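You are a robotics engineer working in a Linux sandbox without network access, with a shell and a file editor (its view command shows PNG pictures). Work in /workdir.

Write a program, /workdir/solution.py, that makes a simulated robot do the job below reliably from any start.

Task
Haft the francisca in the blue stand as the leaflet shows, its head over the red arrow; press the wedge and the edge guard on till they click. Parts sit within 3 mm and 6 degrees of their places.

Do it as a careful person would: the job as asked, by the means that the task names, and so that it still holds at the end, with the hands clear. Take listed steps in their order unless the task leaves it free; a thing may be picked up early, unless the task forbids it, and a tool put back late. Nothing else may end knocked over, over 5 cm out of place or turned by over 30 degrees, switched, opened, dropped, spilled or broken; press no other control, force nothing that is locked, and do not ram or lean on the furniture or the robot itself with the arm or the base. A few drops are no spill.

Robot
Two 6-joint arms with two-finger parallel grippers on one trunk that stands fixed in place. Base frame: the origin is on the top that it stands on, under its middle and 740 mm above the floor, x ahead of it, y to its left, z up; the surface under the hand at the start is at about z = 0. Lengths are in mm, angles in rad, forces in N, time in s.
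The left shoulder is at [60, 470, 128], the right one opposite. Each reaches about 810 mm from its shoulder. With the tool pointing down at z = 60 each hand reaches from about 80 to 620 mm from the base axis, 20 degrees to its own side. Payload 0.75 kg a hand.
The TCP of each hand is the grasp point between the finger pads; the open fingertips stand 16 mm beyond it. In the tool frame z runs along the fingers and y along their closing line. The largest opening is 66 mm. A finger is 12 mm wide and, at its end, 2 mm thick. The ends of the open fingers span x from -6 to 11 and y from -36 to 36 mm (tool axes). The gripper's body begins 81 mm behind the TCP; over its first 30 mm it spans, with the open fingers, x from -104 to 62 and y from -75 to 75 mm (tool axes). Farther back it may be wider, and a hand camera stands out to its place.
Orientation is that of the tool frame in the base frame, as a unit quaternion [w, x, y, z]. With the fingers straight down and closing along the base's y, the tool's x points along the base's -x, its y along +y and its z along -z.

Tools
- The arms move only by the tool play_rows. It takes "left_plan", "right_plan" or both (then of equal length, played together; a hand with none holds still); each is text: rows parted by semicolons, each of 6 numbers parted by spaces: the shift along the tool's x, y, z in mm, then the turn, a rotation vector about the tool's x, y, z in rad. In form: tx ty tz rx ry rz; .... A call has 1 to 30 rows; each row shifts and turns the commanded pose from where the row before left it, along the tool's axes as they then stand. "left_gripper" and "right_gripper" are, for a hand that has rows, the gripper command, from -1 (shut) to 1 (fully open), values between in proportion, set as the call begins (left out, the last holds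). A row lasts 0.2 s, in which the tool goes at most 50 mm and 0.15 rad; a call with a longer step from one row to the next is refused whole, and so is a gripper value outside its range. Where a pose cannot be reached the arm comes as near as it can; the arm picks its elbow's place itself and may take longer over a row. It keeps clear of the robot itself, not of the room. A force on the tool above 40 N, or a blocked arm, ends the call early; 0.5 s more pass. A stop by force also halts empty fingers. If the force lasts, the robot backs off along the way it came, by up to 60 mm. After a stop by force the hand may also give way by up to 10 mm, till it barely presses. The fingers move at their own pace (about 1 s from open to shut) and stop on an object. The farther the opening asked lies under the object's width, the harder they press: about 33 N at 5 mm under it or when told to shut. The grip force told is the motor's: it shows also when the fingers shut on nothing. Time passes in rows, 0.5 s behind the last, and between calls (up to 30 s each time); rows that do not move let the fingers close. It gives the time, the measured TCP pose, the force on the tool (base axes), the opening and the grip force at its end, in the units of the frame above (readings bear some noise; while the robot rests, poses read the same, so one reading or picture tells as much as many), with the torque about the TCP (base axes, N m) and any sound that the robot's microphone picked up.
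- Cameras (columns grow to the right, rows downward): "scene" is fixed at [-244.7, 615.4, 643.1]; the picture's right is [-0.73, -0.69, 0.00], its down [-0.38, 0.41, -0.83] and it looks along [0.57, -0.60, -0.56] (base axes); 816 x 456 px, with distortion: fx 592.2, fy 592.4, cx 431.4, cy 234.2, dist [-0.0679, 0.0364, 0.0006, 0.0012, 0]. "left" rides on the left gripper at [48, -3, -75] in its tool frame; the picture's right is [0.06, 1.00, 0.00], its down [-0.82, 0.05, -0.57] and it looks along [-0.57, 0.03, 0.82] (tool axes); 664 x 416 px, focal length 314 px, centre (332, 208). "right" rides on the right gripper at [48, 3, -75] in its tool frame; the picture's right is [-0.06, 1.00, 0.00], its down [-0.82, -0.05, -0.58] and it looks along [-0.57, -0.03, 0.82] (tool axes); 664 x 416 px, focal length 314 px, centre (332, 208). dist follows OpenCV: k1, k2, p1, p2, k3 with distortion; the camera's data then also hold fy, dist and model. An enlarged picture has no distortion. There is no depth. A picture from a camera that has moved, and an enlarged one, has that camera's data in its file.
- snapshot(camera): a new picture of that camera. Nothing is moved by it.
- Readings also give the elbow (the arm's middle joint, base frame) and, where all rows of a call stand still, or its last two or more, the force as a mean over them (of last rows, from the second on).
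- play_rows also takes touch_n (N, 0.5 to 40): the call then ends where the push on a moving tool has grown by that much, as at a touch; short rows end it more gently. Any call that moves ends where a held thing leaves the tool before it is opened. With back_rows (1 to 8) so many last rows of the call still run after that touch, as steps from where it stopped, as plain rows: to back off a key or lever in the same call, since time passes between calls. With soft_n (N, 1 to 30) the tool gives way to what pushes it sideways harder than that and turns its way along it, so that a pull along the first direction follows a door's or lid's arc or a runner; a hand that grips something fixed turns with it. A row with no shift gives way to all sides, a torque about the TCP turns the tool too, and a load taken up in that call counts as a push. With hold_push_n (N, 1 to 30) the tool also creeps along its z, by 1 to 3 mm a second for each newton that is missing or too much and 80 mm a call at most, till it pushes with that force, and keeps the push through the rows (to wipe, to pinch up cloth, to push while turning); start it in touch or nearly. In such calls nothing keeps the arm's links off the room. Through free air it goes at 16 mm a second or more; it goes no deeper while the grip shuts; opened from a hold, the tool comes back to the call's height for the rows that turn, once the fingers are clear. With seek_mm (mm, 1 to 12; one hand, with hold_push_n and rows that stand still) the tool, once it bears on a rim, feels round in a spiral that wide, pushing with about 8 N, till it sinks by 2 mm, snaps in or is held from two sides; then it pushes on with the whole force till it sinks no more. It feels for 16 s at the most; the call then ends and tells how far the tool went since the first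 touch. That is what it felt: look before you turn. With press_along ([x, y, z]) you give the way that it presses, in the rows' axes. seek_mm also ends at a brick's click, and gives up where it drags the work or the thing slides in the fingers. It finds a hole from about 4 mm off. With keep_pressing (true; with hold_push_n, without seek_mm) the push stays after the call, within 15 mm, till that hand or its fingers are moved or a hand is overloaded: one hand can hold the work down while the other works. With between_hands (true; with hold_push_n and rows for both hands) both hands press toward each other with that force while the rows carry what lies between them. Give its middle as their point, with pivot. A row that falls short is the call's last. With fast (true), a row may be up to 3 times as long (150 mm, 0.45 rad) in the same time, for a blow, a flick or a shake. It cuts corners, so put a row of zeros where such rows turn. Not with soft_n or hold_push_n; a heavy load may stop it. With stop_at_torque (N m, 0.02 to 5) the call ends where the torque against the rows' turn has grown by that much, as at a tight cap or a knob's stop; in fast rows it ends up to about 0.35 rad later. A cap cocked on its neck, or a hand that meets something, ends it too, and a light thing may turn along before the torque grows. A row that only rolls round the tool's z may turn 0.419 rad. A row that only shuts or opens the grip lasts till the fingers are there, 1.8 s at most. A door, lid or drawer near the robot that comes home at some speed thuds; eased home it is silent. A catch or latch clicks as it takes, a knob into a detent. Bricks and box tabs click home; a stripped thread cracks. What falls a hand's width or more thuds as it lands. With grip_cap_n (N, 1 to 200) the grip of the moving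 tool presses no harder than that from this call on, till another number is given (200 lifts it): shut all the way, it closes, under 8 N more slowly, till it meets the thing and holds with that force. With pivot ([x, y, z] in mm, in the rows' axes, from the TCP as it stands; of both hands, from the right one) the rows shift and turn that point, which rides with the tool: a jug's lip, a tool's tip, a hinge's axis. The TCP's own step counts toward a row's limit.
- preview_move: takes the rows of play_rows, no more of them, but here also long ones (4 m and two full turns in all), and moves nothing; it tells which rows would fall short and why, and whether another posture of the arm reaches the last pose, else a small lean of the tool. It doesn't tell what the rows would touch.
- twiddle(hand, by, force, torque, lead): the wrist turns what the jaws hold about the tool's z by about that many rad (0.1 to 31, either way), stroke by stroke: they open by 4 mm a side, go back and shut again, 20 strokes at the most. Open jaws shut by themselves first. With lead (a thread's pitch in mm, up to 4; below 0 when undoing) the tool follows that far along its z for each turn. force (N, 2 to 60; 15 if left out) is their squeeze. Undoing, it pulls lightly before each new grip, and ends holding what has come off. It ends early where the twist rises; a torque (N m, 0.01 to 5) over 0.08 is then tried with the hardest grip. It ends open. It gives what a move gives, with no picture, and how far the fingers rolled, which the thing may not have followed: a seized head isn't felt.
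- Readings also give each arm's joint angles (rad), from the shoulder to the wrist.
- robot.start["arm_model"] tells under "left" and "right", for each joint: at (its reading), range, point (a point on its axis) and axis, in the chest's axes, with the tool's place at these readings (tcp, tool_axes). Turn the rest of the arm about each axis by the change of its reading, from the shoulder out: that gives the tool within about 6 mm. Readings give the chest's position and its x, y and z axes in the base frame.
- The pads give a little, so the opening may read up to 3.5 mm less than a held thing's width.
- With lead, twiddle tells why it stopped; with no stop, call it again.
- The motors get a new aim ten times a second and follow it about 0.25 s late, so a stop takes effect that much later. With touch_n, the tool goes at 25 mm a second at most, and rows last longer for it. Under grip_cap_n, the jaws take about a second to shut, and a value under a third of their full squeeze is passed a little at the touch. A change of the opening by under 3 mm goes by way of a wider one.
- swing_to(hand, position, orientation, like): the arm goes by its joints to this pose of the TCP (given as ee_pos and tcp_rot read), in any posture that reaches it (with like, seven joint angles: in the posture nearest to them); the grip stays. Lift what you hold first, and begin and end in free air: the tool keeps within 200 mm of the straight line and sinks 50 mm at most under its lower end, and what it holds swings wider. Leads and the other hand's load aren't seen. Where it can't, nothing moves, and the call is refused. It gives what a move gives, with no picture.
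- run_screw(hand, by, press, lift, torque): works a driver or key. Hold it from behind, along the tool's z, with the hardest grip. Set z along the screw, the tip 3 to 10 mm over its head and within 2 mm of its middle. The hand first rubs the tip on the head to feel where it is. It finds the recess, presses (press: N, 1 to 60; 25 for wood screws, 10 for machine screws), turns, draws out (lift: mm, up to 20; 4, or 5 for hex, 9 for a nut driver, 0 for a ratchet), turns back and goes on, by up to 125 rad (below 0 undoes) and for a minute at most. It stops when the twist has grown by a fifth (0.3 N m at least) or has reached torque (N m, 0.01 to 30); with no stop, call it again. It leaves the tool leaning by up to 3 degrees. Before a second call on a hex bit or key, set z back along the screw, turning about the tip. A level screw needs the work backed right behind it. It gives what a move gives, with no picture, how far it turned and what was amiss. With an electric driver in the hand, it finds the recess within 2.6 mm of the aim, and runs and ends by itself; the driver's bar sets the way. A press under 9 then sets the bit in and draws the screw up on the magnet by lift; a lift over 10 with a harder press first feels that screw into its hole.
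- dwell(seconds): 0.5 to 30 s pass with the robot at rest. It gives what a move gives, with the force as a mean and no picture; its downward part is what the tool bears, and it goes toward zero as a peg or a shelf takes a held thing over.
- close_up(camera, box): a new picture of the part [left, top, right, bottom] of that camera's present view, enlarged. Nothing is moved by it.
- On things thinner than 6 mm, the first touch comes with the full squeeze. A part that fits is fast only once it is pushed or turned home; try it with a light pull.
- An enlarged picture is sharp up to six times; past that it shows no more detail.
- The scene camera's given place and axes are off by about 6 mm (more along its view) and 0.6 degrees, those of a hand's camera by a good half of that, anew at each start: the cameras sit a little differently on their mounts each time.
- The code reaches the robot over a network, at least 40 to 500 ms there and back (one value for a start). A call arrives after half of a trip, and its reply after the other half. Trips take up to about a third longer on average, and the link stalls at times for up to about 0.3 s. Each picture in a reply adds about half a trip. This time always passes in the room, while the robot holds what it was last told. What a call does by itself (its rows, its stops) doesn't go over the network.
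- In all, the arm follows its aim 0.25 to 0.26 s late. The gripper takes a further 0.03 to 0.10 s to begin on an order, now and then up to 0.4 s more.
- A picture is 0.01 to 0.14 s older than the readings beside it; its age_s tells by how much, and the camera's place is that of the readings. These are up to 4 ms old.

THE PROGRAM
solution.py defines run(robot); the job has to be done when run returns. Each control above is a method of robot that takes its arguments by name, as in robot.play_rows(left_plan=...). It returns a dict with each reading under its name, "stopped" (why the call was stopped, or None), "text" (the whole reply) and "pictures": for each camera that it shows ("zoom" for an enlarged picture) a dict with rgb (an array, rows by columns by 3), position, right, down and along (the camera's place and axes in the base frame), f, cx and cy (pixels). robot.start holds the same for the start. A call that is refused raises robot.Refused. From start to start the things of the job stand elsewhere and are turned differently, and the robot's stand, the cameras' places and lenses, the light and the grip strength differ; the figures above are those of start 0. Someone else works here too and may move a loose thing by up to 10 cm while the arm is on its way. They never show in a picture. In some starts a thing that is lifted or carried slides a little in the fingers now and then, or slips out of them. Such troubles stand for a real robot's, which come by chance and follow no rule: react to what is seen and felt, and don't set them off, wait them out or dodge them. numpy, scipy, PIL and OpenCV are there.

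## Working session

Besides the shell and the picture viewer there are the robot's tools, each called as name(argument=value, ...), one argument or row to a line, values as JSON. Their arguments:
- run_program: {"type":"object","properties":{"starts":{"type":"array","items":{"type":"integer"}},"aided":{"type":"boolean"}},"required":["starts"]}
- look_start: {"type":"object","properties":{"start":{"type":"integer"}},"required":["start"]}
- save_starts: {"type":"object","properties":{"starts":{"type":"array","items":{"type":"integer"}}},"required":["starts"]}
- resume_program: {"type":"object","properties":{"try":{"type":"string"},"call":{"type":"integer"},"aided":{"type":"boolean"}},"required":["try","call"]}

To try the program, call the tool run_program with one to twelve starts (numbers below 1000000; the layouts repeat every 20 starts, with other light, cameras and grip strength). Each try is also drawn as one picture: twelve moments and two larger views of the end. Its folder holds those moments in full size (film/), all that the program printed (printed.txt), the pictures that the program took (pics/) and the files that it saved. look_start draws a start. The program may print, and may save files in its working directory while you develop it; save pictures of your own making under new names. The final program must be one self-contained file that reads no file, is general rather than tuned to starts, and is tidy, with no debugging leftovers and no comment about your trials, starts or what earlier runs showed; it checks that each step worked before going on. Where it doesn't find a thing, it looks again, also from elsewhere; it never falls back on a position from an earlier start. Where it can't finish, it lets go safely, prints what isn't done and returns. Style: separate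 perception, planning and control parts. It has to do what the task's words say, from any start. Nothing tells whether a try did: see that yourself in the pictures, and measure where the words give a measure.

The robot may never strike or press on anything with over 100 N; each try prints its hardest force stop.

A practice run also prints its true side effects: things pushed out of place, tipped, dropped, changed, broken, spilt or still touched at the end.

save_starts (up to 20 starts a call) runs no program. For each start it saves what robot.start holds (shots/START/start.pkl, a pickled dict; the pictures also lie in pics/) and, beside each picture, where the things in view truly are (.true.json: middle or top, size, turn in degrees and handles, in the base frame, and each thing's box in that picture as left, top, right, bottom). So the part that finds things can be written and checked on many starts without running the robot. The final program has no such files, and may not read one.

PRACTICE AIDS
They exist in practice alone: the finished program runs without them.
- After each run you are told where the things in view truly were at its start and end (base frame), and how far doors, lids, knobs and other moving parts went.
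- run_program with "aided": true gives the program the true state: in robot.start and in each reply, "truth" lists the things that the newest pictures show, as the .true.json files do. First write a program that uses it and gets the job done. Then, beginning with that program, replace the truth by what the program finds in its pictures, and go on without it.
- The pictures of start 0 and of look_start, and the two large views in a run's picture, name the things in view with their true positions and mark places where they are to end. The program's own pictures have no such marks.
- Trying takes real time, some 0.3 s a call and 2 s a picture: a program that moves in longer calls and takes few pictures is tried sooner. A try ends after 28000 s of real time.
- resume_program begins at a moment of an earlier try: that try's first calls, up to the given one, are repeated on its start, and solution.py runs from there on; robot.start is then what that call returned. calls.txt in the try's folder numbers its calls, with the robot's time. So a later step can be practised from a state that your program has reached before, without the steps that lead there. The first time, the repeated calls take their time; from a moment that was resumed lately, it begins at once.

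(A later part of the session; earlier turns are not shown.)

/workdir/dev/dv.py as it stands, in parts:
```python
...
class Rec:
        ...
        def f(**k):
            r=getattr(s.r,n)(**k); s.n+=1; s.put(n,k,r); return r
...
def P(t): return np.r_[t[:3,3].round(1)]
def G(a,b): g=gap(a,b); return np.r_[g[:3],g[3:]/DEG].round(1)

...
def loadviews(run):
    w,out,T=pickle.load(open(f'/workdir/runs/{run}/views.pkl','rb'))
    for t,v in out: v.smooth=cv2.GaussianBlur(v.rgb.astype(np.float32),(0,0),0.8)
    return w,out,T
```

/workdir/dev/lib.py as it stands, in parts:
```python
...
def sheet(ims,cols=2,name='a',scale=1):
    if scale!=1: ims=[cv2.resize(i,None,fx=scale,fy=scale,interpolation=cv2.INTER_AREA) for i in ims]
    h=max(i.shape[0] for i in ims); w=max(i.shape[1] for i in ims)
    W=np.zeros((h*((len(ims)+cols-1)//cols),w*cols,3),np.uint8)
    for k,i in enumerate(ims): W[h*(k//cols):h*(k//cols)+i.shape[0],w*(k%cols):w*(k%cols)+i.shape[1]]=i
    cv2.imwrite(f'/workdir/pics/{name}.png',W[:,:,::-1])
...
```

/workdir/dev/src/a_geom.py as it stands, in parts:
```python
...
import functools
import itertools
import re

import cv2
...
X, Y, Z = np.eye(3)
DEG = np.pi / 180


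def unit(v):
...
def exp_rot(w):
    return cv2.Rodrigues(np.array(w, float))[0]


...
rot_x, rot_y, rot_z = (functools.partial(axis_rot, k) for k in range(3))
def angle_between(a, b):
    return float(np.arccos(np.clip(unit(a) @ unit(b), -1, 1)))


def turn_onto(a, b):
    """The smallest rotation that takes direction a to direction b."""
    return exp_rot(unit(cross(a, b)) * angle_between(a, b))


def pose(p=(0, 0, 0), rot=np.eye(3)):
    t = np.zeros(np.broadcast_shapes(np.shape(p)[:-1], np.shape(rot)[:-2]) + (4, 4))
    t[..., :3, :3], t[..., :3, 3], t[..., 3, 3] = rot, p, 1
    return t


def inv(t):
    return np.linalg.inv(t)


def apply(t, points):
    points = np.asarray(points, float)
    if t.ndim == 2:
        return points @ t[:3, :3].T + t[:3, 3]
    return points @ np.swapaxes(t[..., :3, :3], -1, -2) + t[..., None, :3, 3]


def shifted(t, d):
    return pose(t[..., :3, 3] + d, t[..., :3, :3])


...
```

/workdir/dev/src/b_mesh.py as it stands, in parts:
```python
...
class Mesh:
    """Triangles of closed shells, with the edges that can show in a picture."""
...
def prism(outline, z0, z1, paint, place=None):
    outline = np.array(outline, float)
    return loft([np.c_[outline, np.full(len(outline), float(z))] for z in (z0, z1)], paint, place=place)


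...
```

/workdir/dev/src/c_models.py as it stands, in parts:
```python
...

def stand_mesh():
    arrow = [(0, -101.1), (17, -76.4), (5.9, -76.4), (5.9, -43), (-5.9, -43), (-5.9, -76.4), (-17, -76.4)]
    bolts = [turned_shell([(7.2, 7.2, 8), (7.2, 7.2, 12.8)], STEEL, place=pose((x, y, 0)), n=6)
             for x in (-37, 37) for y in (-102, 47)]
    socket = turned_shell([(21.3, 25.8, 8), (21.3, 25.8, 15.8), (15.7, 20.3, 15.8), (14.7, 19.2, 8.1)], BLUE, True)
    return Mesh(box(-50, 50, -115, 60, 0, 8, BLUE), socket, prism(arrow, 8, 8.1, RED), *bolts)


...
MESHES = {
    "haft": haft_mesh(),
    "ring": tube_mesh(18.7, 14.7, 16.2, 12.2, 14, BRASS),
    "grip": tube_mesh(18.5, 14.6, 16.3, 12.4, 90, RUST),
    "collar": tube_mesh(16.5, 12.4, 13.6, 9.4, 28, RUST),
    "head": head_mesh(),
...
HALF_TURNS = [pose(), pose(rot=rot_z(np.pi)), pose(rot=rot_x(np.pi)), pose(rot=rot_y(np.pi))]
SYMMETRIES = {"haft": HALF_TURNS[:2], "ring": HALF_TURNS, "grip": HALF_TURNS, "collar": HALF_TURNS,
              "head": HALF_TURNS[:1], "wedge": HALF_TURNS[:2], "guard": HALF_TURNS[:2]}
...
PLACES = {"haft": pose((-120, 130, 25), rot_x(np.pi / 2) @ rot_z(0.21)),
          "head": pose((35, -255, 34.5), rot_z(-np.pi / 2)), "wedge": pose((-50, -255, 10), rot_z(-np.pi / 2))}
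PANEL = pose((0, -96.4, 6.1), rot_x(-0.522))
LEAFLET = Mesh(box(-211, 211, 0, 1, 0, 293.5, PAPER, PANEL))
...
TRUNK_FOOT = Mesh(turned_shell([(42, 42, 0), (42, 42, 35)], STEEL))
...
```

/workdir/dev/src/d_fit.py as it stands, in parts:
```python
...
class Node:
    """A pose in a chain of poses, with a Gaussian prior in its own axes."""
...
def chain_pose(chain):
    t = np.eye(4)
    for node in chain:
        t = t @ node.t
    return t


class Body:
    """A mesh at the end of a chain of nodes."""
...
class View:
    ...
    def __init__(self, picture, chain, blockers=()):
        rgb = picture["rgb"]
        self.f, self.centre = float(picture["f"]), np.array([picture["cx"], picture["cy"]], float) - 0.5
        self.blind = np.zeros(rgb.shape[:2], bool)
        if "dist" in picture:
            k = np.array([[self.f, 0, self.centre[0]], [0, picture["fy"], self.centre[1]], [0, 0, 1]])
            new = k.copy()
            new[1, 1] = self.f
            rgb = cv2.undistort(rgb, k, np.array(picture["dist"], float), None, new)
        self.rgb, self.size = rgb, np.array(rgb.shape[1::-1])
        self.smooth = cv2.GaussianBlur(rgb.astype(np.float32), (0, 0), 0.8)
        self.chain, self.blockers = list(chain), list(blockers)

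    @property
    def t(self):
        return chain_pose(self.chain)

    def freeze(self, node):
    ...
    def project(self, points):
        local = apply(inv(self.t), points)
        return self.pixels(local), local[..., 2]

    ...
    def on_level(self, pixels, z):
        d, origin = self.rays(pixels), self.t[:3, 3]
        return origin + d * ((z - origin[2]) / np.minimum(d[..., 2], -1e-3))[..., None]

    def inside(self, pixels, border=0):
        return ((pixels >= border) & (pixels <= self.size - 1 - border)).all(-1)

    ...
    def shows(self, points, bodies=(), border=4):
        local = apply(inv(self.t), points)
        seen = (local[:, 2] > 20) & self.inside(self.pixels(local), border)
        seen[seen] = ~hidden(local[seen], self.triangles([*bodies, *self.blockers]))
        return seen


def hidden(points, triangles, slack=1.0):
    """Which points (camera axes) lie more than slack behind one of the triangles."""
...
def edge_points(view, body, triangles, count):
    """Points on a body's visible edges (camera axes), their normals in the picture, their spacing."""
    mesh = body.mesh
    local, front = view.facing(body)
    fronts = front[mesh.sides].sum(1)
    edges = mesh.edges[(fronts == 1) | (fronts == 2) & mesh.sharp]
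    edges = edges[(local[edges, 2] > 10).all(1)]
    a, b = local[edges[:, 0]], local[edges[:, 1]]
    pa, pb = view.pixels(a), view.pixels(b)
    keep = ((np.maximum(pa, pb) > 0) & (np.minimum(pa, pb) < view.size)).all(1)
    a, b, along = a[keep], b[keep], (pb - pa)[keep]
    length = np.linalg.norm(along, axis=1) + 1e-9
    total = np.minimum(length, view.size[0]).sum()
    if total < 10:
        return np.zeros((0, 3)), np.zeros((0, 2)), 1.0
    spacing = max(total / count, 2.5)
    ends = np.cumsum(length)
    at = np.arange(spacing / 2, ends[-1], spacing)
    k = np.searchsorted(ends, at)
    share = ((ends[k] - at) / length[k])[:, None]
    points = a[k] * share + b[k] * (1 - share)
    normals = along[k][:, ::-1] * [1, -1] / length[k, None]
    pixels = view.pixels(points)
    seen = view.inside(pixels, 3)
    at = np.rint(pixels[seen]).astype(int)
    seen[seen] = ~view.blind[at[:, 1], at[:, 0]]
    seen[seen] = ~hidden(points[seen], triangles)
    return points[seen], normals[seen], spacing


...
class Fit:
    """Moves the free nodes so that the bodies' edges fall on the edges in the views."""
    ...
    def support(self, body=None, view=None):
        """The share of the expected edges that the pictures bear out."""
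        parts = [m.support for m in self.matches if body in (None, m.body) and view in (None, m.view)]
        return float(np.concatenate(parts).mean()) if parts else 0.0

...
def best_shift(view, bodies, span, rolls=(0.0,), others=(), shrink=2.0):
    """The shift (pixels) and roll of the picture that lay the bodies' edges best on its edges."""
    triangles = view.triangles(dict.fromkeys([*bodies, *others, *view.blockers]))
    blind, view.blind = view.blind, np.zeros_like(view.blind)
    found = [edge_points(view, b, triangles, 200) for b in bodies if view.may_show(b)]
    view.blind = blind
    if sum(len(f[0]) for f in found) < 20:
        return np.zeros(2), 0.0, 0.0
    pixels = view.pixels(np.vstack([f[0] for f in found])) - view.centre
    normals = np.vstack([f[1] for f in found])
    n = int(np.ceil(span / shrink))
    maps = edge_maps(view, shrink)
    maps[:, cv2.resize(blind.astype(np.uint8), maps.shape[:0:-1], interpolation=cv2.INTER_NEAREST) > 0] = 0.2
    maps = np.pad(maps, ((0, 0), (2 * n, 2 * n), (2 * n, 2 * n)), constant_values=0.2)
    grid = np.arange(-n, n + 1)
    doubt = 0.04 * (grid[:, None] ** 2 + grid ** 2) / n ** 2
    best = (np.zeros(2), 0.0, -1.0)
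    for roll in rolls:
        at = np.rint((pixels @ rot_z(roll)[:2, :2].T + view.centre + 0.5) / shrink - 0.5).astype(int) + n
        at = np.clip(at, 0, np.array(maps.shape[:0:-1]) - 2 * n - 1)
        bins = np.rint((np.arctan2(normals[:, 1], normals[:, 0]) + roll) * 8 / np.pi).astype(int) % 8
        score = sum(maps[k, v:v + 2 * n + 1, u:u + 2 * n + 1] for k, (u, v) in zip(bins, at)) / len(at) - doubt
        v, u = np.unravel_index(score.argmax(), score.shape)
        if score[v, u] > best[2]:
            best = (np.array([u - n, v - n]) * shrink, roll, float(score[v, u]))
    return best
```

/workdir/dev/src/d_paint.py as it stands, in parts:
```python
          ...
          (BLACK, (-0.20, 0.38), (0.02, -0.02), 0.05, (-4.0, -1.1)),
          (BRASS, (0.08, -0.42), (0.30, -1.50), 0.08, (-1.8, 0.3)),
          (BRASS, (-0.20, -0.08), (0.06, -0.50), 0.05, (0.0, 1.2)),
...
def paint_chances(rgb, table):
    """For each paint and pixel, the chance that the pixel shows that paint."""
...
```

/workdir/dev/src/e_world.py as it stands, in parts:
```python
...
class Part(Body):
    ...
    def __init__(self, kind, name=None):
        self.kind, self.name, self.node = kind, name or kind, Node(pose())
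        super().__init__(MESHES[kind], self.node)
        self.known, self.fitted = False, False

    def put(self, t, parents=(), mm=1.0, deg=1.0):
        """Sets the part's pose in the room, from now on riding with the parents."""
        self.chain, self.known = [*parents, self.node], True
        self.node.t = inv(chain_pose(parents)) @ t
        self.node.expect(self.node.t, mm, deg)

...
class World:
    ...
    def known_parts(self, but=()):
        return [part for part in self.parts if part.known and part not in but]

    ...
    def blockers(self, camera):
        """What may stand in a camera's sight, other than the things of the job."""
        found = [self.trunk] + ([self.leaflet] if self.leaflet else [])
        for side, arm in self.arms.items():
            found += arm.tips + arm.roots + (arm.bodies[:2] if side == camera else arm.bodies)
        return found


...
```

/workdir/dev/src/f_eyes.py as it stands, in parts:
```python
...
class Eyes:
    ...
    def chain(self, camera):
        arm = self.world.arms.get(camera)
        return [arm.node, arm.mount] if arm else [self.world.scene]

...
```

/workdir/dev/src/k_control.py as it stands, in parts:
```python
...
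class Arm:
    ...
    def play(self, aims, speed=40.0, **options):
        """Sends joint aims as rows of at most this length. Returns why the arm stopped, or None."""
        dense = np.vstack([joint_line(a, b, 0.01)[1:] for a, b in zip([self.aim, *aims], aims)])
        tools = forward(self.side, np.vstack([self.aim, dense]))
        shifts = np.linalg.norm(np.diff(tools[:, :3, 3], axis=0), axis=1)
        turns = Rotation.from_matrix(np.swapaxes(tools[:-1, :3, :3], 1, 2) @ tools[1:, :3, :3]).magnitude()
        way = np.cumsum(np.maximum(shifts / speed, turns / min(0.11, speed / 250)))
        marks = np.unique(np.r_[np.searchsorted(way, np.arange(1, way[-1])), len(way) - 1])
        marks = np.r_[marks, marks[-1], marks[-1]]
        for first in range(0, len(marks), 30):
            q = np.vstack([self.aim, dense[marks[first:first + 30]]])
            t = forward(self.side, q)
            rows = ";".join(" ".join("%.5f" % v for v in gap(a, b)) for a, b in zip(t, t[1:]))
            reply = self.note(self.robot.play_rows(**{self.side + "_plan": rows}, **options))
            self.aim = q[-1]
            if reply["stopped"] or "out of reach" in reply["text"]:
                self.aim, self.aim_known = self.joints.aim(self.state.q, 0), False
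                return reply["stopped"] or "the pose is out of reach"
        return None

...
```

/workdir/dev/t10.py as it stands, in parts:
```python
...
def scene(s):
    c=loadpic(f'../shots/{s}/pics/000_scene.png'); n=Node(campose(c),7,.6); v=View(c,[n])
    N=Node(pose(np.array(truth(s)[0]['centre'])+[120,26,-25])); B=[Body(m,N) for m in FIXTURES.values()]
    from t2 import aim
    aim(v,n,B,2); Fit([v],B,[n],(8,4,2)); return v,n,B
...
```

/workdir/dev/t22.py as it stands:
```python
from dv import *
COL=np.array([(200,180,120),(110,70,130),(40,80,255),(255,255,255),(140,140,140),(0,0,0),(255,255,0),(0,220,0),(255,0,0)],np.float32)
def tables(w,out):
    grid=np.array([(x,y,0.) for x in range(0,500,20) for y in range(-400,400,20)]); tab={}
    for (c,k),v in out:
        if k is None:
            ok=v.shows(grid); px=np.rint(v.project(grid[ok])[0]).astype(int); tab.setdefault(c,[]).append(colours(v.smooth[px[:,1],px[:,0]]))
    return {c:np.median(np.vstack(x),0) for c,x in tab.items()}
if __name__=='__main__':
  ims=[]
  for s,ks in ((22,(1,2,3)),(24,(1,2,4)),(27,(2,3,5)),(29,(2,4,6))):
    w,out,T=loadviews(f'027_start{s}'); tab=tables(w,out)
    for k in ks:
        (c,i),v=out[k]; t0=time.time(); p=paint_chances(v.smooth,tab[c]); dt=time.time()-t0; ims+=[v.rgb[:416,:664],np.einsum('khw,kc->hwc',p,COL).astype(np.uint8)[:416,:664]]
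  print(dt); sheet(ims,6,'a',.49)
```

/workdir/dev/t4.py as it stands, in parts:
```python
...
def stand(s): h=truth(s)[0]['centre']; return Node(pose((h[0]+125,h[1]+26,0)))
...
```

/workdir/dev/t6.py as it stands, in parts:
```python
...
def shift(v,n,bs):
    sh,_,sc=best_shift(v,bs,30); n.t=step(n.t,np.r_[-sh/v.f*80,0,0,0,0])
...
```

View /workdir/pics/a.png

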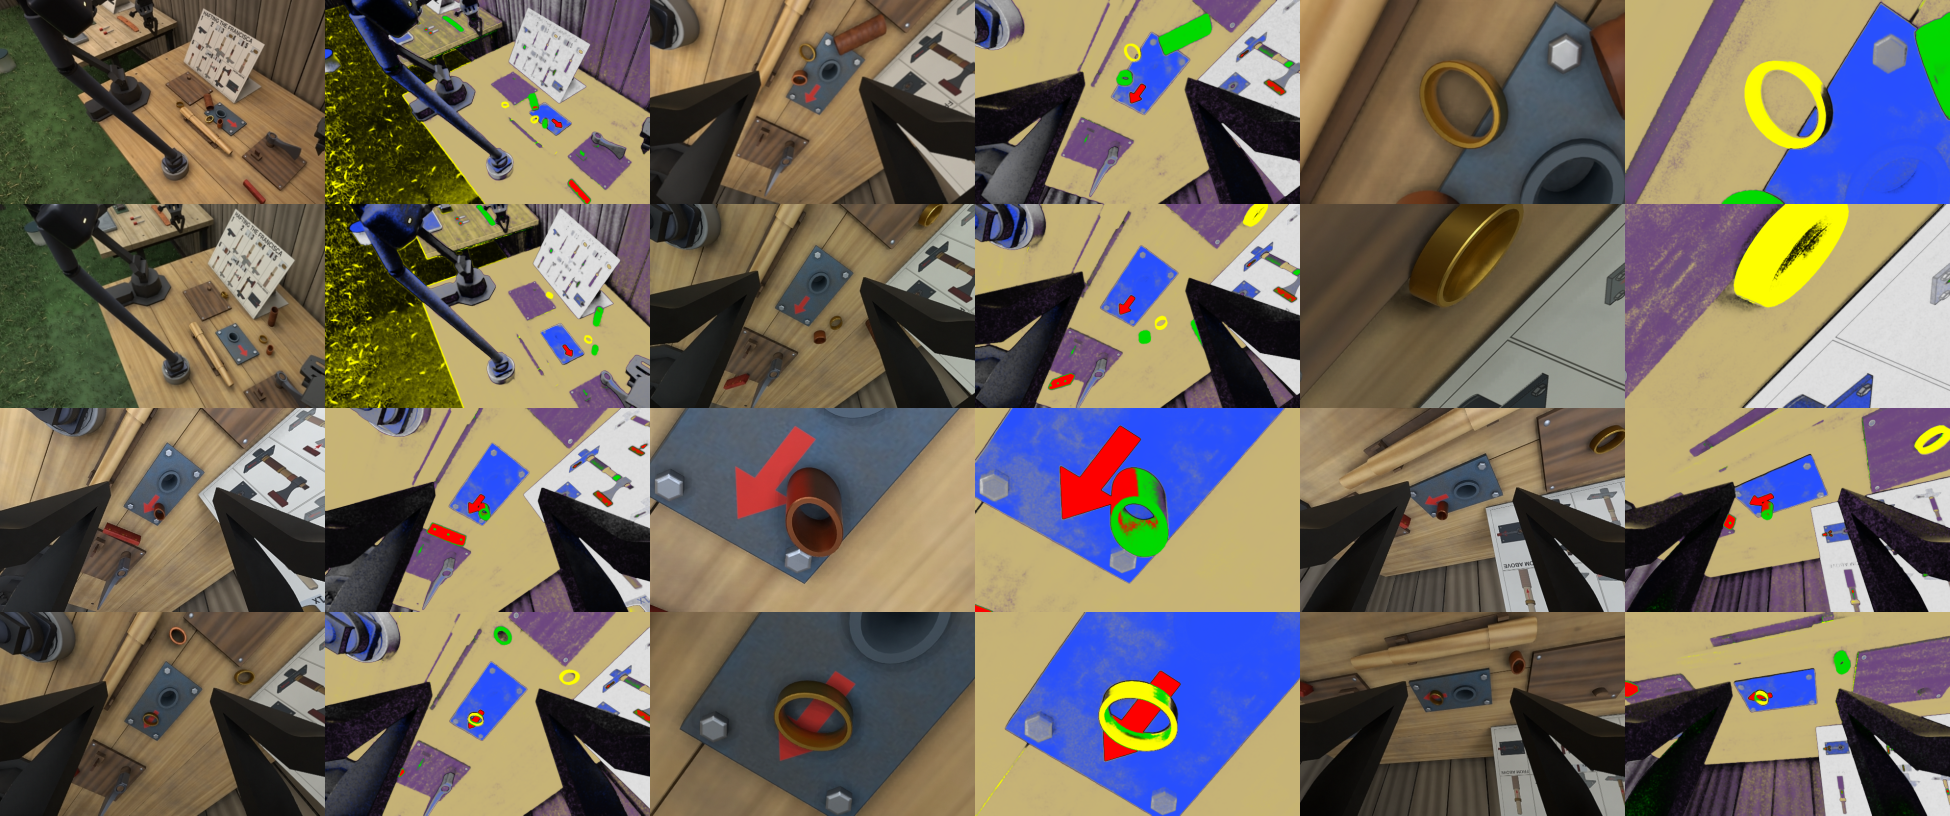

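```bash
cd /workdir/dev; python - <<'E'
p='/workdir/dev/src/d_paint.py'; s=open(p).read()
s=s.replace("""          (BRASS, (0.08""","""          (BLACK, (-0.75, 0.15), (-0.35, -0.1), 0.1, (-3.0, 0.0)),
          (BRASS, (0.08""")
s+='''

def silhouette(shape, triangles):
    """A mask of these triangles, given in pixels."""
    mask = np.zeros(shape, np.uint8)
    for corners in np.rint(np.clip(triangles, -4000, 4000) * 8).astype(np.int32):
        cv2.fillConvexPoly(mask, corners, 1, cv2.LINE_8, 3)
    return mask


def covered(view, bodies, grow):
    """The pixels of a view that these bodies take up, with a border of grow mm."""
    mask = np.zeros(view.rgb.shape[:2], bool)
    for body in bodies:
        triangles = view.triangles([body])
        triangles = triangles[(triangles[:, :, 2] > 10).all(1)]
        if len(triangles):
            size = 2 * int(grow * view.f / np.median(triangles[:, :, 2])) + 3
            mask |= cv2.dilate(silhouette(mask.shape, view.pixels(triangles)), np.ones((size, size))) > 0
    return mask


class Patch:
    """What speaks for and against a paint round a point, seen square on from a view's camera."""

    SCALE = 1.25

    def __init__(self, view, point, radius, paint, explained, blockers):
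        local = apply(inv(view.t), point)
        turn, self.size = turn_onto(Z, local), 2 * int(radius * self.SCALE)
        self.from_room, self.f = inv(view.t @ pose(rot=turn)), self.SCALE * np.linalg.norm(local)
        across = (np.arange(self.size) - self.size / 2) / self.f
        rays = np.dstack([*np.meshgrid(across, across), np.ones((self.size, self.size))]) @ turn.T
        chances = view.paints.astype(np.float32)
        evidence = 1.4 * chances[paint] - chances[:BLACK].sum(0) - 0.4 * chances[BRASS:].sum(0)
        evidence += 0.6 * chances[paint] * (paint < BLACK)
        at = view.pixels(rays * 100).astype(np.float32)
        evidence, self.open = (cv2.remap(layer * ~covered(view, explained, 1.5), at, None, cv2.INTER_LINEAR)
                               for layer in (evidence, 1 - chances[BLACK]))
        coarse = rays[2::4, 2::4]
        blocked = hidden(coarse.reshape(-1, 3) * np.linalg.norm(local), view.triangles([*blockers, *view.blockers]), 40)
        clear = cv2.resize(np.float32(~blocked.reshape(coarse.shape[:2])), evidence.shape)
        self.evidence, self.open = evidence * clear, self.open * clear

    def pixels(self, points):
        local = apply(self.from_room, points)
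        return local[..., :2] / local[..., 2:] * self.f + self.size / 2

    def outline(self, mesh, t):
        """A mesh's silhouette and the patch's pixel at its corner."""
        front = mesh.normal @ inv(self.from_room @ t)[:3, 3] > mesh.offset
        pixels = self.pixels(apply(t, mesh.v))
        corner = np.floor(pixels.min(0))
        shape = np.ceil(pixels.max(0) - corner).astype(int)[::-1] + 1
        return silhouette(shape, (pixels - corner)[mesh.f[front]]).astype(np.float32), corner

    def sums(self, layer, mesh, t, shifts):
        """The sums of a layer (in square mm) over the silhouettes of a mesh at a pose with each shift."""
        mask, corner = self.outline(mesh, t)
        middle = apply(t, mesh.middle)
        at = np.rint(corner + self.pixels(middle + shifts) - self.pixels(middle)).astype(int)
        low, size = at.min(0) - 1, np.ptp(at, axis=0) + mask.shape[::-1] + 2
        window = cv2.warpAffine(layer, np.c_[np.eye(2), -low].astype(float), tuple(size), flags=cv2.INTER_NEAREST)
        sums = cv2.dilate(cv2.matchTemplate(window, mask, cv2.TM_CCORR), np.ones((3, 3)))
        return sums[at[:, 1] - low[1], at[:, 0] - low[0]] / self.SCALE ** 2

    def agreement(self, mesh, t):
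        """How well (-1 to 1) the paint fills a mesh's silhouette, and the share of that which is in sight."""
        whole, seen, paint = (self.sums(layer, mesh, t, np.zeros((1, 3)))[0]
                              for layer in (np.ones_like(self.open), self.open, self.evidence))
        return paint / max(seen, 1.0), seen / max(whole, 1.0)
'''
open(p,'w').write(s)
p='/workdir/dev/src/d_fit.py'; s=open(p).read()
s=s.replace("""        self.chain, self.blockers = list(chain), list(blockers)

    @property
    def t(self):
        return chain_pose(self.chain)
""","""        self.chain, self.blockers, self.table = list(chain), list(blockers), None

    @property
    def t(self):
        return chain_pose(self.chain)

    @functools.cached_property
    def paints(self):
        return paint_chances(self.smooth, self.table).astype(np.float16)

    def sample(self, layer, points):
        \"\"\"A layer's values where these points show, 0 outside the picture.\"\"\"
        pixels, depth = self.project(points)
        at = np.rint(np.clip(pixels, 0, self.size - 1)).astype(int)
        return layer[at[..., 1], at[..., 0]] * (self.inside(pixels) & (depth > 20))
""")
s=s.replace("        self.blind = np.zeros(rgb.shape[:2], bool)\n","")
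s=s.replace("""    at = np.rint(pixels[seen]).astype(int)
    seen[seen] = ~view.blind[at[:, 1], at[:, 0]]
""","")
s=s.replace("""    blind, view.blind = view.blind, np.zeros_like(view.blind)
""","").replace("    view.blind = blind\n","").replace("""    maps[:, cv2.resize(blind.astype(np.uint8), maps.shape[:0:-1], interpolation=cv2.INTER_NEAREST) > 0] = 0.2
""","")
s=s.replace("""    pixels = view.pixels(points)
    seen = view.inside(pixels, 3)""","""    seen = view.inside(view.pixels(points), 3)""")
open(p,'w').write(s)
E
grep -n blind src/*.py; cat > src/f_find.py <<'E'


# ======================================================================================
# Perception: finding the things
# ======================================================================================

def table_grid(spacing, z):
    return np.array([(x, y, z) for x in np.arange(-60, 661, spacing) for y in np.arange(-570, 571, spacing)], float)


def spread(x0, x1, y0, y1, z, nx, ny):
    return np.array([(x, y, z) for x in np.linspace(x0, x1, nx) for y in np.linspace(y0, y1, ny)], float)


def frame(x0, x1, y0, y1, z, nx, ny):
    return np.vstack([spread(x0, x1, y0, y1, z, nx, 2), spread(x0, x1, y0, y1, z, 2, ny)])


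STAND_MARKS = [(BLUE, 2, spread(-38, 38, -85, 30, 8, 3, 6)), (RED, 1, spread(0, 0, -88, -52, 8, 1, 4)),
               (WOOD, 1, frame(-62, 62, -127, 72, 0, 4, 6)),
               (WALNUT, 1, frame(-60, 70, 150, 330, 10, 4, 5)), (WOOD, 0.5, frame(-84, 94, 126, 354, 0, 4, 5)),
               (WALNUT, 1, frame(-80, 70, -395, -225, 10, 4, 5)), (WOOD, 0.5, frame(-104, 94, -419, -201, 0, 4, 5))]
LEAFLET_MARKS = [(PAPER, 1, apply(PANEL, frame(-198, 198, 14, 280, 0, 10, 7)[:, [0, 2, 1]])),
                 (PAPER, -1, apply(PANEL, frame(-226, 226, -16, 309, 0, 10, 7)[:, [0, 2, 1]]))]


def best_place(views, marks, xs, ys, yaws):
    """The place on the table at which marks of given paints agree best with the views, and how well."""
    places, best = np.array(list(itertools.product(xs, ys, [0.0]))), (-np.inf, None)
    layers = [[(np.float32(view.paints[paint]) * 2 - 1 + view.paints[BLACK]) * weight for paint, weight, _ in marks]
              for view in views]
    for yaw in yaws:
        score = sum(view.sample(layer, places[:, None] + points @ rot_z(yaw).T).mean(1)
                    for view, own in zip(views, layers) for layer, (_, _, points) in zip(own, marks))
        if score.max() > best[0]:
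            best = (score.max(), pose(places[score.argmax()], rot_z(yaw)))
    return best[0] / len(views) / sum(abs(weight) for _, weight, _ in marks), best[1]


def on_table(t, mm, deg):
    return Node(t, np.array([mm, mm, 0.1]), np.array([0.02, 0.02, deg]))


def find_stand(world, views):
    """Finds the stand and the boards round it in views of the scene camera."""
    score, t = best_place(views, STAND_MARKS, range(120, 560, 9), range(-250, 260, 9), np.arange(-40, 41, 2.5) * DEG)
    world.stand.t, world.stand.info = t, on_table(t, 15, 3).info
    world.stand.prior = t
    foot = Body(TRUNK_FOOT)
    for view in views:
        view.blockers.remove(world.trunk)
    fit = Fit(views, [*world.fixtures, foot], [world.stand, world.scene], (14, 8, 4, 2.5))
    for view in views:
        view.blockers.append(world.trunk)
    return score > 0.2 and fit.support() > 0.35


def find_leaflet(world, views):
    yaws = np.arange(-150, -29, 5) * DEG
    score, t = best_place(views, LEAFLET_MARKS, range(250, 700, 12), range(-500, 510, 12), yaws)
    leaflet = Body(LEAFLET, on_table(t, 20, 4))
    Fit(views, [leaflet], leaflet.chain, (20, 10, 5))
    if score > 0.2:
        world.leaflet = leaflet
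    return score > 0.2


LYING, ON_END = rot_x(np.pi / 2), rot_y(np.pi / 2)
RESTS = {"haft": [LYING, LYING @ rot_z(np.pi)], "ring": [np.eye(3), LYING], "grip": [np.eye(3), LYING],
         "collar": [np.eye(3), LYING], "head": [LYING, LYING.T], "wedge": [LYING, LYING.T],
         "guard": [np.eye(3), LYING, ON_END]}


def shift_grid(reach, spacing, heights):
    steps = np.arange(-reach, reach + 0.1, spacing)
    return np.array(list(itertools.product(steps, steps, heights)), float)


def lay(mesh, patches, rot, middle, shifts):
    """The best of the shifted places for a mesh that is turned so and rests near the table, with its score."""
    t = pose(middle - rot @ mesh.middle, rot)
    lowest = apply(t, mesh.v)[:, 2].min()
    t[2, 3] += np.clip(lowest, 0, 24) - lowest
    score = sum(patch.sums(patch.evidence, mesh, t, shifts) for patch in patches)
    score -= 1e6 * (np.clip(lowest, 0, 24) + shifts[:, 2] < -2.5)
    return score.max(), shifted(t, shifts[score.argmax()])


def best_lie(kind, patches, point):
    """The pose in which a part's silhouettes fit the patches best: as it would rest, or tilted from there."""
    mesh, near = MESHES[kind], shift_grid(6, 1.5, (-4, -2, 0, 2, 4))
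    wide = shift_grid(3 * int(8 + mesh.radius / 15), 3, (0, 4, 9, 15))
    yaws = np.arange(0, 360 if kind in PLACES else 180, 15) * DEG
    found = []
    for rest in RESTS[kind]:
        _, t = max((lay(mesh, patches, rot_z(yaw) @ rest, point * [1, 1, -9], wide) for yaw in yaws), key=first)
        best = lay(mesh, patches, t[:3, :3], apply(t, mesh.middle), near)
        for axes, angles, share in (([Z], (8, 4), 1.0), ([X, Y, Z], (20, 10, 5), 0.95)):
            for angle in angles:
                for _ in range(4):
                    t = best[1]
                    tried = max((lay(mesh, patches, exp_rot(sign * axis * angle * DEG) @ t[:3, :3],
                                     apply(t, mesh.middle), near) for axis in axes for sign in (1, -1)), key=first)
                    if tried[0] <= best[0] + 1:
                        break
                    best = tried
            found.append((best[0] - (1 - share) * abs(best[0]), best[1]))
    return max(found, key=first)


class Finder:
    """Gathers views of the table and finds the missing parts in them by colour, outline and edges."""

    def __init__(self, world):
        self.world, self.wide, self.close, self.tried = world, [], [], []

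    def missing(self):
        return [part for part in self.world.parts if not part.known]

    def explained(self):
        return self.world.known_parts() + [Body(ARROW, self.world.stand)]

    def blobs(self, view):
        """Paint and place (at the height of a low part) of the blots that no known thing accounts for."""
        free, found = ~covered(view, self.explained() + [self.world.leaflet] * bool(self.world.leaflet), 4), []
        for paint in {part.paint for part in self.missing()}:
            mask = np.uint8((view.paints[paint] > 0.5) & free)
            count, labels = cv2.connectedComponents(cv2.morphologyEx(mask, cv2.MORPH_CLOSE, np.ones((4, 4))))
            rows, columns = np.nonzero(mask)
            areas, us, vs = (np.bincount(labels[rows, columns], weights, count) for weights in (None, columns, rows))
            for k in np.nonzero(areas > 12)[0]:
                point = view.on_level(np.array([us[k], vs[k]]) / areas[k], 18)
                area = areas[k] * (view.project(point)[1] / view.f) ** 2
                if 70 < area < 12000 and -110 < point[0] < 680 and abs(point[1]) < 600:
                    found.append((area, paint, point))
        return [(paint, point) for _, paint, point in sorted(found, key=first, reverse=True)]

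    def votes(self, paint, points):
        """For each wide view and point: how much of the paint lies round it, or -1 where it is out of sight."""
        found = []
        for view in self.wide:
            table = cv2.integral(np.float32(view.paints[paint]) * ~covered(view, self.explained(), 3))
            pixels, depth = view.project(points)
            half = 20 * view.f / np.maximum(depth, 50)[:, None]
            (u0, v0), (u1, v1) = (np.clip(pixels + s * half, 0, view.size).astype(int).T for s in (-1, 1))
            share = (table[v1, u1] + table[v0, u0] - table[v0, u1] - table[v1, u0]) / (4 * half[:, 0] ** 2)
            found.append(np.where(view.shows(points, self.world.known_parts()) & (depth < 1100), share, -1))
        return np.array(found)

    def sightings(self):
        """The blots that the views agree on: paint, point, and the views that show it."""
        found = []
        for view in self.wide[::-1]:
            for paint, point in self.blobs(view):
                if any(paint == other and np.linalg.norm(point - at) < 20 for other, at, _ in found):
                    continue
                points = view.on_level(view.project(point)[0], np.arange(6.0, 62, 5))
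                votes = self.votes(paint, points)
                k = np.where(votes < 0, 0, np.sqrt(np.abs(votes)) - 0.2).sum(0).argmax()
                views = [other for other, vote in zip(self.wide, votes[:, k]) if vote > 0.05]
                if len(views) > 0.55 * (votes[:, k] >= 0).sum():
                    found.append((paint, points[k], views))
        return found

    def sharpest(self, point, views):
        """Up to four views of a point, from unlike sides and enlarged where there are such."""
        def room(view):
            pixel, depth = view.project(point)
            return view.f / depth * view.inside(pixel, 22 * view.f / depth) + 0.01
        rest = [max([view] + [near for near in self.close if near.chain == view.chain], key=room) for view in views]
        chosen = []
        while rest and len(chosen) < 4:
            view = max(rest, key=lambda v: np.sqrt(room(v)) * min([1.0] + [parting(point, v, c) for c in chosen]))
            rest.remove(view)
            chosen.append(view)
        return chosen

    def identify(self, paint, point, views):
        """Tries the missing parts of a paint at a point, and notes the one that fits."""
        world, parts = self.world, {part.kind: part for part in self.missing() if part.paint == paint}
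        kinds = [kind for kind, mesh in MESHES.items() if mesh.paint[0] == paint and (kind in parts or kind not in PLACES)]
        radius = max(MESHES[kind].radius for kind in kinds) * 1.2 + 45
        patches = [Patch(view, point, radius, paint, self.explained(), world.known_parts()) for view in views]
        _, t, kind = max(((*best_lie(kind, patches, point), kind) for kind in kinds), key=first)
        fill, seen = np.array([patch.agreement(MESHES[kind], t) for patch in patches]).T
        if kind not in parts or np.sort(seen)[-2] < 0.5 or fill @ seen < 0.55 * seen.sum():
            return False
        parts[kind].put(t, mm=2, deg=5)
        refine(world, parts[kind], views, [view.chain[0] for view in views])
        for view in views:
            view.chain[0].t = view.chain[0].prior
        return True

    def solve(self):
        """Places all missing parts that the views tell enough about. Returns the sightings that are left."""
        while self.missing():
            left = self.sightings()
            for paint, point, views in left:
                tried = any(count == len(views) and np.linalg.norm(point - at) < 15 for at, count in self.tried)
                if not tried and max(parting(point, a, b) for a in views for b in views) > 18 * DEG:
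                    if self.identify(paint, point, self.sharpest(point, views)):
                        break
                    self.tried.append((point, len(views)))
            else:
                return left
        return []


def parting(point, a, b):
    """The angle between two views of a point."""
    return angle_between(a.t[:3, 3] - point, b.t[:3, 3] - point)


def refine(world, part, views, cameras):
    """Fits a part to the edges in views. The guard is tried both ways up, as its outline is the same."""
    starts, prior, found = [node.t for node in cameras], part.node.t, []
    for flip in HALF_TURNS[:3:2] if part.kind == "guard" else HALF_TURNS[:1]:
        part.node.t = part.node.prior = prior @ flip
        for node, t in zip(cameras, starts):
            node.t = t
        fit = Fit(views, [part], [part.node, *cameras], (4, 2, 1), world.known_parts() + world.fixtures)
        found.append((fit.support(), fit, [node.t for node in fit.free]))
    _, fit, poses = max(found, key=first)
    for node, t in zip(fit.free, poses):
        node.t = t
    return fit
E
python - <<'E'
p='/workdir/dev/src/a_geom.py'; s=open(p).read()
s=s.replace("import itertools\n","import itertools\nimport operator\n").replace("DEG = np.pi / 180\n","DEG = np.pi / 180\nfirst = operator.itemgetter(0)\n"); open(p,'w').write(s)
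p='/workdir/dev/src/k_control.py'; s=open(p).read()
s=s.replace("for first in range(0, len(marks), 30):","for k in range(0, len(marks), 30):").replace("marks[first:first + 30]","marks[k:k + 30]"); open(p,'w').write(s)
p='/workdir/dev/src/c_models.py'; s=open(p).read()
s=s.replace("""def stand_mesh():
    arrow = [(0, -101.1), (17, -76.4), (5.9, -76.4), (5.9, -43), (-5.9, -43), (-5.9, -76.4), (-17, -76.4)]
""","""ARROW_SHELL = prism([(0, -101.1), (17, -76.4), (5.9, -76.4), (5.9, -43), (-5.9, -43), (-5.9, -76.4), (-17, -76.4)],
                    8, 8.1, RED)
ARROW = Mesh(ARROW_SHELL)


def stand_mesh():
""").replace("prism(arrow, 8, 8.1, RED)","ARROW_SHELL"); open(p,'w').write(s)
p='/workdir/dev/src/e_world.py'; s=open(p).read()
s=s.replace("self.known, self.fitted = False, False","self.paint, self.known, self.fitted = self.mesh.paint[0], False, False"); open(p,'w').write(s)
E
cat > t23.py <<'E'
from t22 import *
def fix(v,w):
    for b in v.blockers: pass
for s in map(int,sys.argv[1:]):
    w,out,T=loadviews(f'027_start{s}'); tab=tables(w,out); true=pickle.load(open(f'../runs/027_start{s}/fitted.pkl','rb'))
    for (c,k),v in out: v.table=tab[c]
    st0=w.stand.t.copy(); lf0=w.leaflet.t.copy(); S=[v for (c,k),v in out if c=='scene']; lb=w.leaflet
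    for v in S: v.chain=[w.scene]; v.blockers=[w.trunk]+v.blockers[2:]
    t0=time.time(); ok=find_stand(w,S); t1=time.time(); ok2=find_leaflet(w,S); print(s,'stand',ok,G(st0,w.stand.t),'leaf',ok2,G(lf0,w.leaflet.t),round(t1-t0,1),round(time.time()-t1,1))
    w.stand.t=st0; w.leaflet=lb; Fit(S,w.fixtures,[w.scene],(8,4,2)); n=Node(w.scene.t,1.5,.2)
    for v in S: v.chain=[n]; v.blockers.append(lb)
    for p in w.parts: p.known=p.kind in PLACES
    F=Finder(w); t0=time.time(); steps=0
    for i,((c,k),v) in enumerate(out[1:]):
        (F.wide if k is None else F.close).append(v)
        if i+2>=len(out) or out[i+2][0][1] is None:
            left=F.solve(); steps+=1
            if not F.missing(): break
    print('   steps',steps,'time',round(time.time()-t0,1),'tried',len(F.tried),'missing',[p.kind for p in F.missing()],[(a,b.round(),len(c)) for a,b,c in left])
    for p in w.parts:
        if p.known and p.kind not in PLACES:
            g=min((G(t@y,p.t) for q,t in zip(w.parts,true) if q.kind==p.kind for y in SYMMETRIES[p.kind]),key=lambda g:np.abs(g).sum())
            if np.abs(g[:3]).max()>2 or np.abs(g[3:]).max()>5: print('     ',p.kind,g,P(p.t),round(angle_between(p.t[:3,2],Z)/DEG))
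E
python t23.py 20 21 22
```

```text
20 stand True [ 2.6 -0.4 -0.   0.  -0.   0.3] leaf True [-1.8  0.5 -0.  -0.  -0.   0.6] 2.9 1.2Traceback (most recent call last):
  File "/workdir/dev/t23.py", line 17, in <module>
    left=F.solve(); steps+=1
  File "/workdir/dev/src/f_find.py", line 197, in solve
    left = self.sightings()
  File "/workdir/dev/src/f_find.py", line 154, in sightings
    for paint, point in self.blobs(view):
                        ~~~~~~~~~~^^^^^^
  File "/workdir/dev/src/f_find.py", line 126, in blobs
    for paint in {part.paint for part in self.missing()}:
                  ^^^^^^^^^^
AttributeError: 'Part' object has no attribute 'paint'
```

```bash
cd /workdir/dev; python - <<'E'
s=open('dv.py').read()
s=s.replace("    return w,out,T\n","""    for p in w.parts: p.mesh=MESHES[p.kind]; p.paint=p.mesh.paint[0]
    return w,out,T
""")
open('dv.py','w').write(s)
E
python t23.py 20 21 22 23 24 25 26 27 28 29
```

```text
20 stand True [ 2.6 -0.4 -0.   0.  -0.   0.3] leaf True [-1.8  0.5 -0.  -0.  -0.   0.6] 2.9 1.2
   steps 11 time 20.5 tried 1 missing [] []
      grip [-2.4  0.2 -1.3  7.2 13.5  8.9] [169.8 241.9  18.3] 93
      guard [-3.2  3.5 -1.8 80.9 -1.   1. ] [ 250.3 -488.6   12.2] 82
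21 stand False [-3.2 25.  -0.   0.  -0.  -0.1] leaf True [-26.   -2.4   0.   -0.   -0.    0. ] 2.8 1.2
   steps 5 time 13.0 tried 1 missing [] []
      ring [-1.4  1.8  2.2  0.   0.2 -0.6] [485.1  27.    8.1] 3
22 stand True [-2.8 11.2  0.  -0.   0.   0.5] leaf True [-13.2  -6.3  -0.    0.    0.    0.6] 3.4 1.9
   steps 12 time 24.4 tried 4 missing ['guard'] [(np.int64(8), array([ 144., -266.,   16.]), 4)]
      grip [ 0.9  2.  -1.3 -5.6  2.   3.2] [317.5 167.8  21.7] 90
23 stand True [-1.3 -0.7  0.  -0.   0.  -0.1] leaf True [ 1.6 -1.1 -0.  -0.   0.  -0.3] 3.7 1.4
   steps 8 time 26.6 tried 4 missing [] []
      guard [ -1.1  -1.5   2.  174.9   0.1   0. ] [  95.7 -303.1   16.2] 173
24 stand True [20.2  6.8  0.   0.  -0.  -0.4] leaf True [-4.1 22.7 -0.   0.   0.  -0.9] 3.5 1.5
   steps 7 time 36.9 tried 11 missing [] []
      ring [-2.   2.5  0.6  2.3  0.2 -0.2] [352.8 249.3  13.4] 32
      guard [-11.   -3.1  -3.3   1.5  -1.4  -1. ] [ 240.7 -402.9   18.2] 9
25 stand True [ 2.7 -6.9 -0.   0.   0.  -0.2] leaf True [ 9.8  2.1 -0.1  0.   0.  -0.1] 4.5 2.0
   steps 12 time 31.8 tried 5 missing ['guard'] [(np.int64(8), array([ 233., -335.,   16.]), 4), (np.int64(8), array([ 233., -375.,   16.]), 2)]
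26 stand True [-2.3  1.6  0.   0.   0.   0.3] leaf True [-2.2 -4.7  0.  -0.   0.   0.1] 4.7 1.6
   steps 6 time 15.5 tried 2 missing [] []
      grip [  0.7  -1.7   2.6  -0.5   0.3 -10.2] [429.4  17.   14.2] 90
27 stand True [-11.    1.8   0.    0.    0.    0.1] leaf True [ -0.7 -12.   -0.1   0.    0.    0.7] 3.4 1.6
   steps 13 time 49.7 tried 16 missing ['ring'] [(np.int64(6), array([ 88., 330.,  11.]), 3), (np.int64(6), array([ 88., 321.,  11.]), 3)]
      grip [-3.4 -0.3 -0.4  1.2  1.2 -4.8] [ 60.1 252.1  46.2] 2
28 stand True [-4.3  3.8 -0.   0.   0.   0.3] leaf True [-4.2 -5.7 -0.   0.  -0.   0.2] 4.4 1.4
   steps 8 time 24.1 tried 4 missing [] []
      ring [0.1 2.4 2.3 1.1 0.8 3.9] [321.9 223.2   9.9] 2
      collar [  0.2  -0.4   0.    0.1   1.1 -10.3] [154.7 358.4  13.5] 1
      guard [ 1.9  2.   3.4 -0.2 -2.2  1. ] [336.6 -92.   16.6] 2
29 stand True [-21.1  13.3  -0.    0.    0.   -0.7] leaf True [ -9.5 -18.8  -0.    0.    0.   -0.6] 3.3 1.5
   steps 13 time 60.5 tried 14 missing ['ring'] [(np.int64(6), array([282., -26.,   6.]), 6), (np.int64(6), array([249., -38.,  21.]), 5)]
      guard [ 1.2  3.4  4.4 -2.  -0.8 -0.4] [ 154.2 -338.3   23. ] 12
```

```bash
cd /workdir/dev; cat > t24.py <<'E'
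from t22 import *
import lib
ims=[]
def ident(self,paint,point,views):
    world=self.world; kinds=[k for k,m in MESHES.items() if m.paint[0]==paint and k not in PLACES]
    radius=max(MESHES[k].radius for k in kinds)*1.2+45
    patches=[Patch(v,point,radius,paint,self.explained(),world.known_parts()) for v in views]
    sc,t,kind=max(((*best_lie(k,patches,point),k) for k in kinds),key=first); print(kind,round(sc),P(t),round(angle_between(t[:3,2],Z)/DEG),np.array([p.agreement(MESHES[kind],t) for p in patches]).T.round(2).tolist())
    row=[]
    for p in patches:
        e=p.evidence; im=np.dstack([np.clip(-e,0,1)*120,np.clip(e,0,1)*200,(1-p.open)*150]).astype(np.uint8); m,c=p.outline(MESHES[kind],t)
        cs,_=cv2.findContours(m.astype(np.uint8),cv2.RETR_LIST,cv2.CHAIN_APPROX_NONE); cv2.drawContours(im,cs,-1,(255,255,255),1,offset=tuple(int(x) for x in c)); row.append(cv2.resize(im,(230,230)))
    ims.extend(row+[np.zeros((230,230,3),np.uint8)]*(4-len(row)))
for s,i in eval(sys.argv[1]):
    w,out,T=loadviews(f'027_start{s}'); tab=tables(w,out); true=pickle.load(open(f'../runs/027_start{s}/fitted.pkl','rb'))
    for (c,k),v in out: v.table=tab[c]
    for p in w.parts: p.known=p.kind in PLACES
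    F=Finder(w); F.wide=[v for (c,k),v in out if k is None and c!='scene']; F.close=[v for (c,k),v in out if k is not None]
    p=w.parts[i]; pt=true[i][:3,3]; vt=F.votes(p.paint,pt[None])[:,0]; print(s,p.kind,pt.round(),vt.round(2))
    ident(F,p.paint,pt,F.sharpest(pt,[v for v,x in zip(F.wide,vt) if x>.05]))
sheet(ims,8)
E
python t24.py "[(20,7),(22,7),(25,7),(24,7),(27,1),(29,2),(20,3),(28,7)]"
```

```text
20 guard [ 249. -484.   14.] [-1.   -1.    0.51 -1.   -1.   -1.   -1.   -1.   -1.    0.6   0.54 -1.  ]
guard 4504 [ 249.2 -485.5   13.6] 0 [[0.8299999833106995, 0.38999998569488525, 0.5199999809265137], [1.0, 1.0, 1.0]]
22 guard [ 147. -266.   12.] [-1.   -1.    0.37 -1.   -1.   -1.   -1.    0.47 -1.    0.53 -1.  ]
guard 2824 [ 147.  -266.2   15.8] 5 [[0.550000011920929, 0.8899999856948853, 0.38999998569488525], [1.0, 1.0, 1.0]]
25 guard [ 234. -372.   10.] [-1.   -1.    0.34 -1.   -1.   -1.   -1.   -1.   -1.    0.53 -1.  ]
guard 1834 [ 232.5 -375.4   15.6] 0 [[0.7300000190734863, 0.20999999344348907], [1.0, 1.0]]
24 guard [ 241. -392.   22.] [ 0.72 -1.    0.68 -1.   -1.   -1.   -1.   -1.   -1.    0.76  0.49  0.48]
guard 5223 [ 240.  -391.8   21.4] 11 [[0.6200000047683716, 0.9200000166893005, 0.8500000238418579, 0.6600000262260437], [0.7599999904632568, 1.0, 1.0, 1.0]]
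27 ring [ 88. 325.   9.] [-1.   -1.   -1.   -1.   -1.   -1.    0.43 -1.    0.51 -1.   -1.   -1.  ]
ring 1171 [ 88.1 323.6   9. ] 0 [[0.7599999904632568, 0.7699999809265137], [1.0, 1.0]]
29 ring [264. -36.  15.] [ 0.04  0.1   0.04  0.04  0.09  0.14  0.17  0.13  0.   -1.   -1.    0.12]
ring 892 [263.7 -37.1  16. ] 0 [[0.6700000166893005, 0.6399999856948853, 0.44999998807907104, 0.800000011920929], [0.5, 0.49000000953674316, 0.49000000953674316, 0.38999998569488525]]
20 grip [171. 244.  18.] [-1.   -1.   -1.   -1.   -1.    0.77  0.81 -1.   -1.   -1.   -1.   -1.  ]
grip 4368 [168.1 245.8  16.6] 90 [[0.8799999952316284, 0.9300000071525574], [1.0, 0.6200000047683716]]
28 guard [339. -93.  13.] [ 0.6   0.67 -1.    0.51  0.65 -1.    0.69  0.65  0.01 -1.    0.59 -1.  ]
guard 7207 [337.6 -91.7  13.6] 0 [[0.8299999833106995, 0.7300000190734863, 0.7699999809265137, 0.7400000095367432], [1.0, 1.0, 1.0, 0.8199999928474426]]
```

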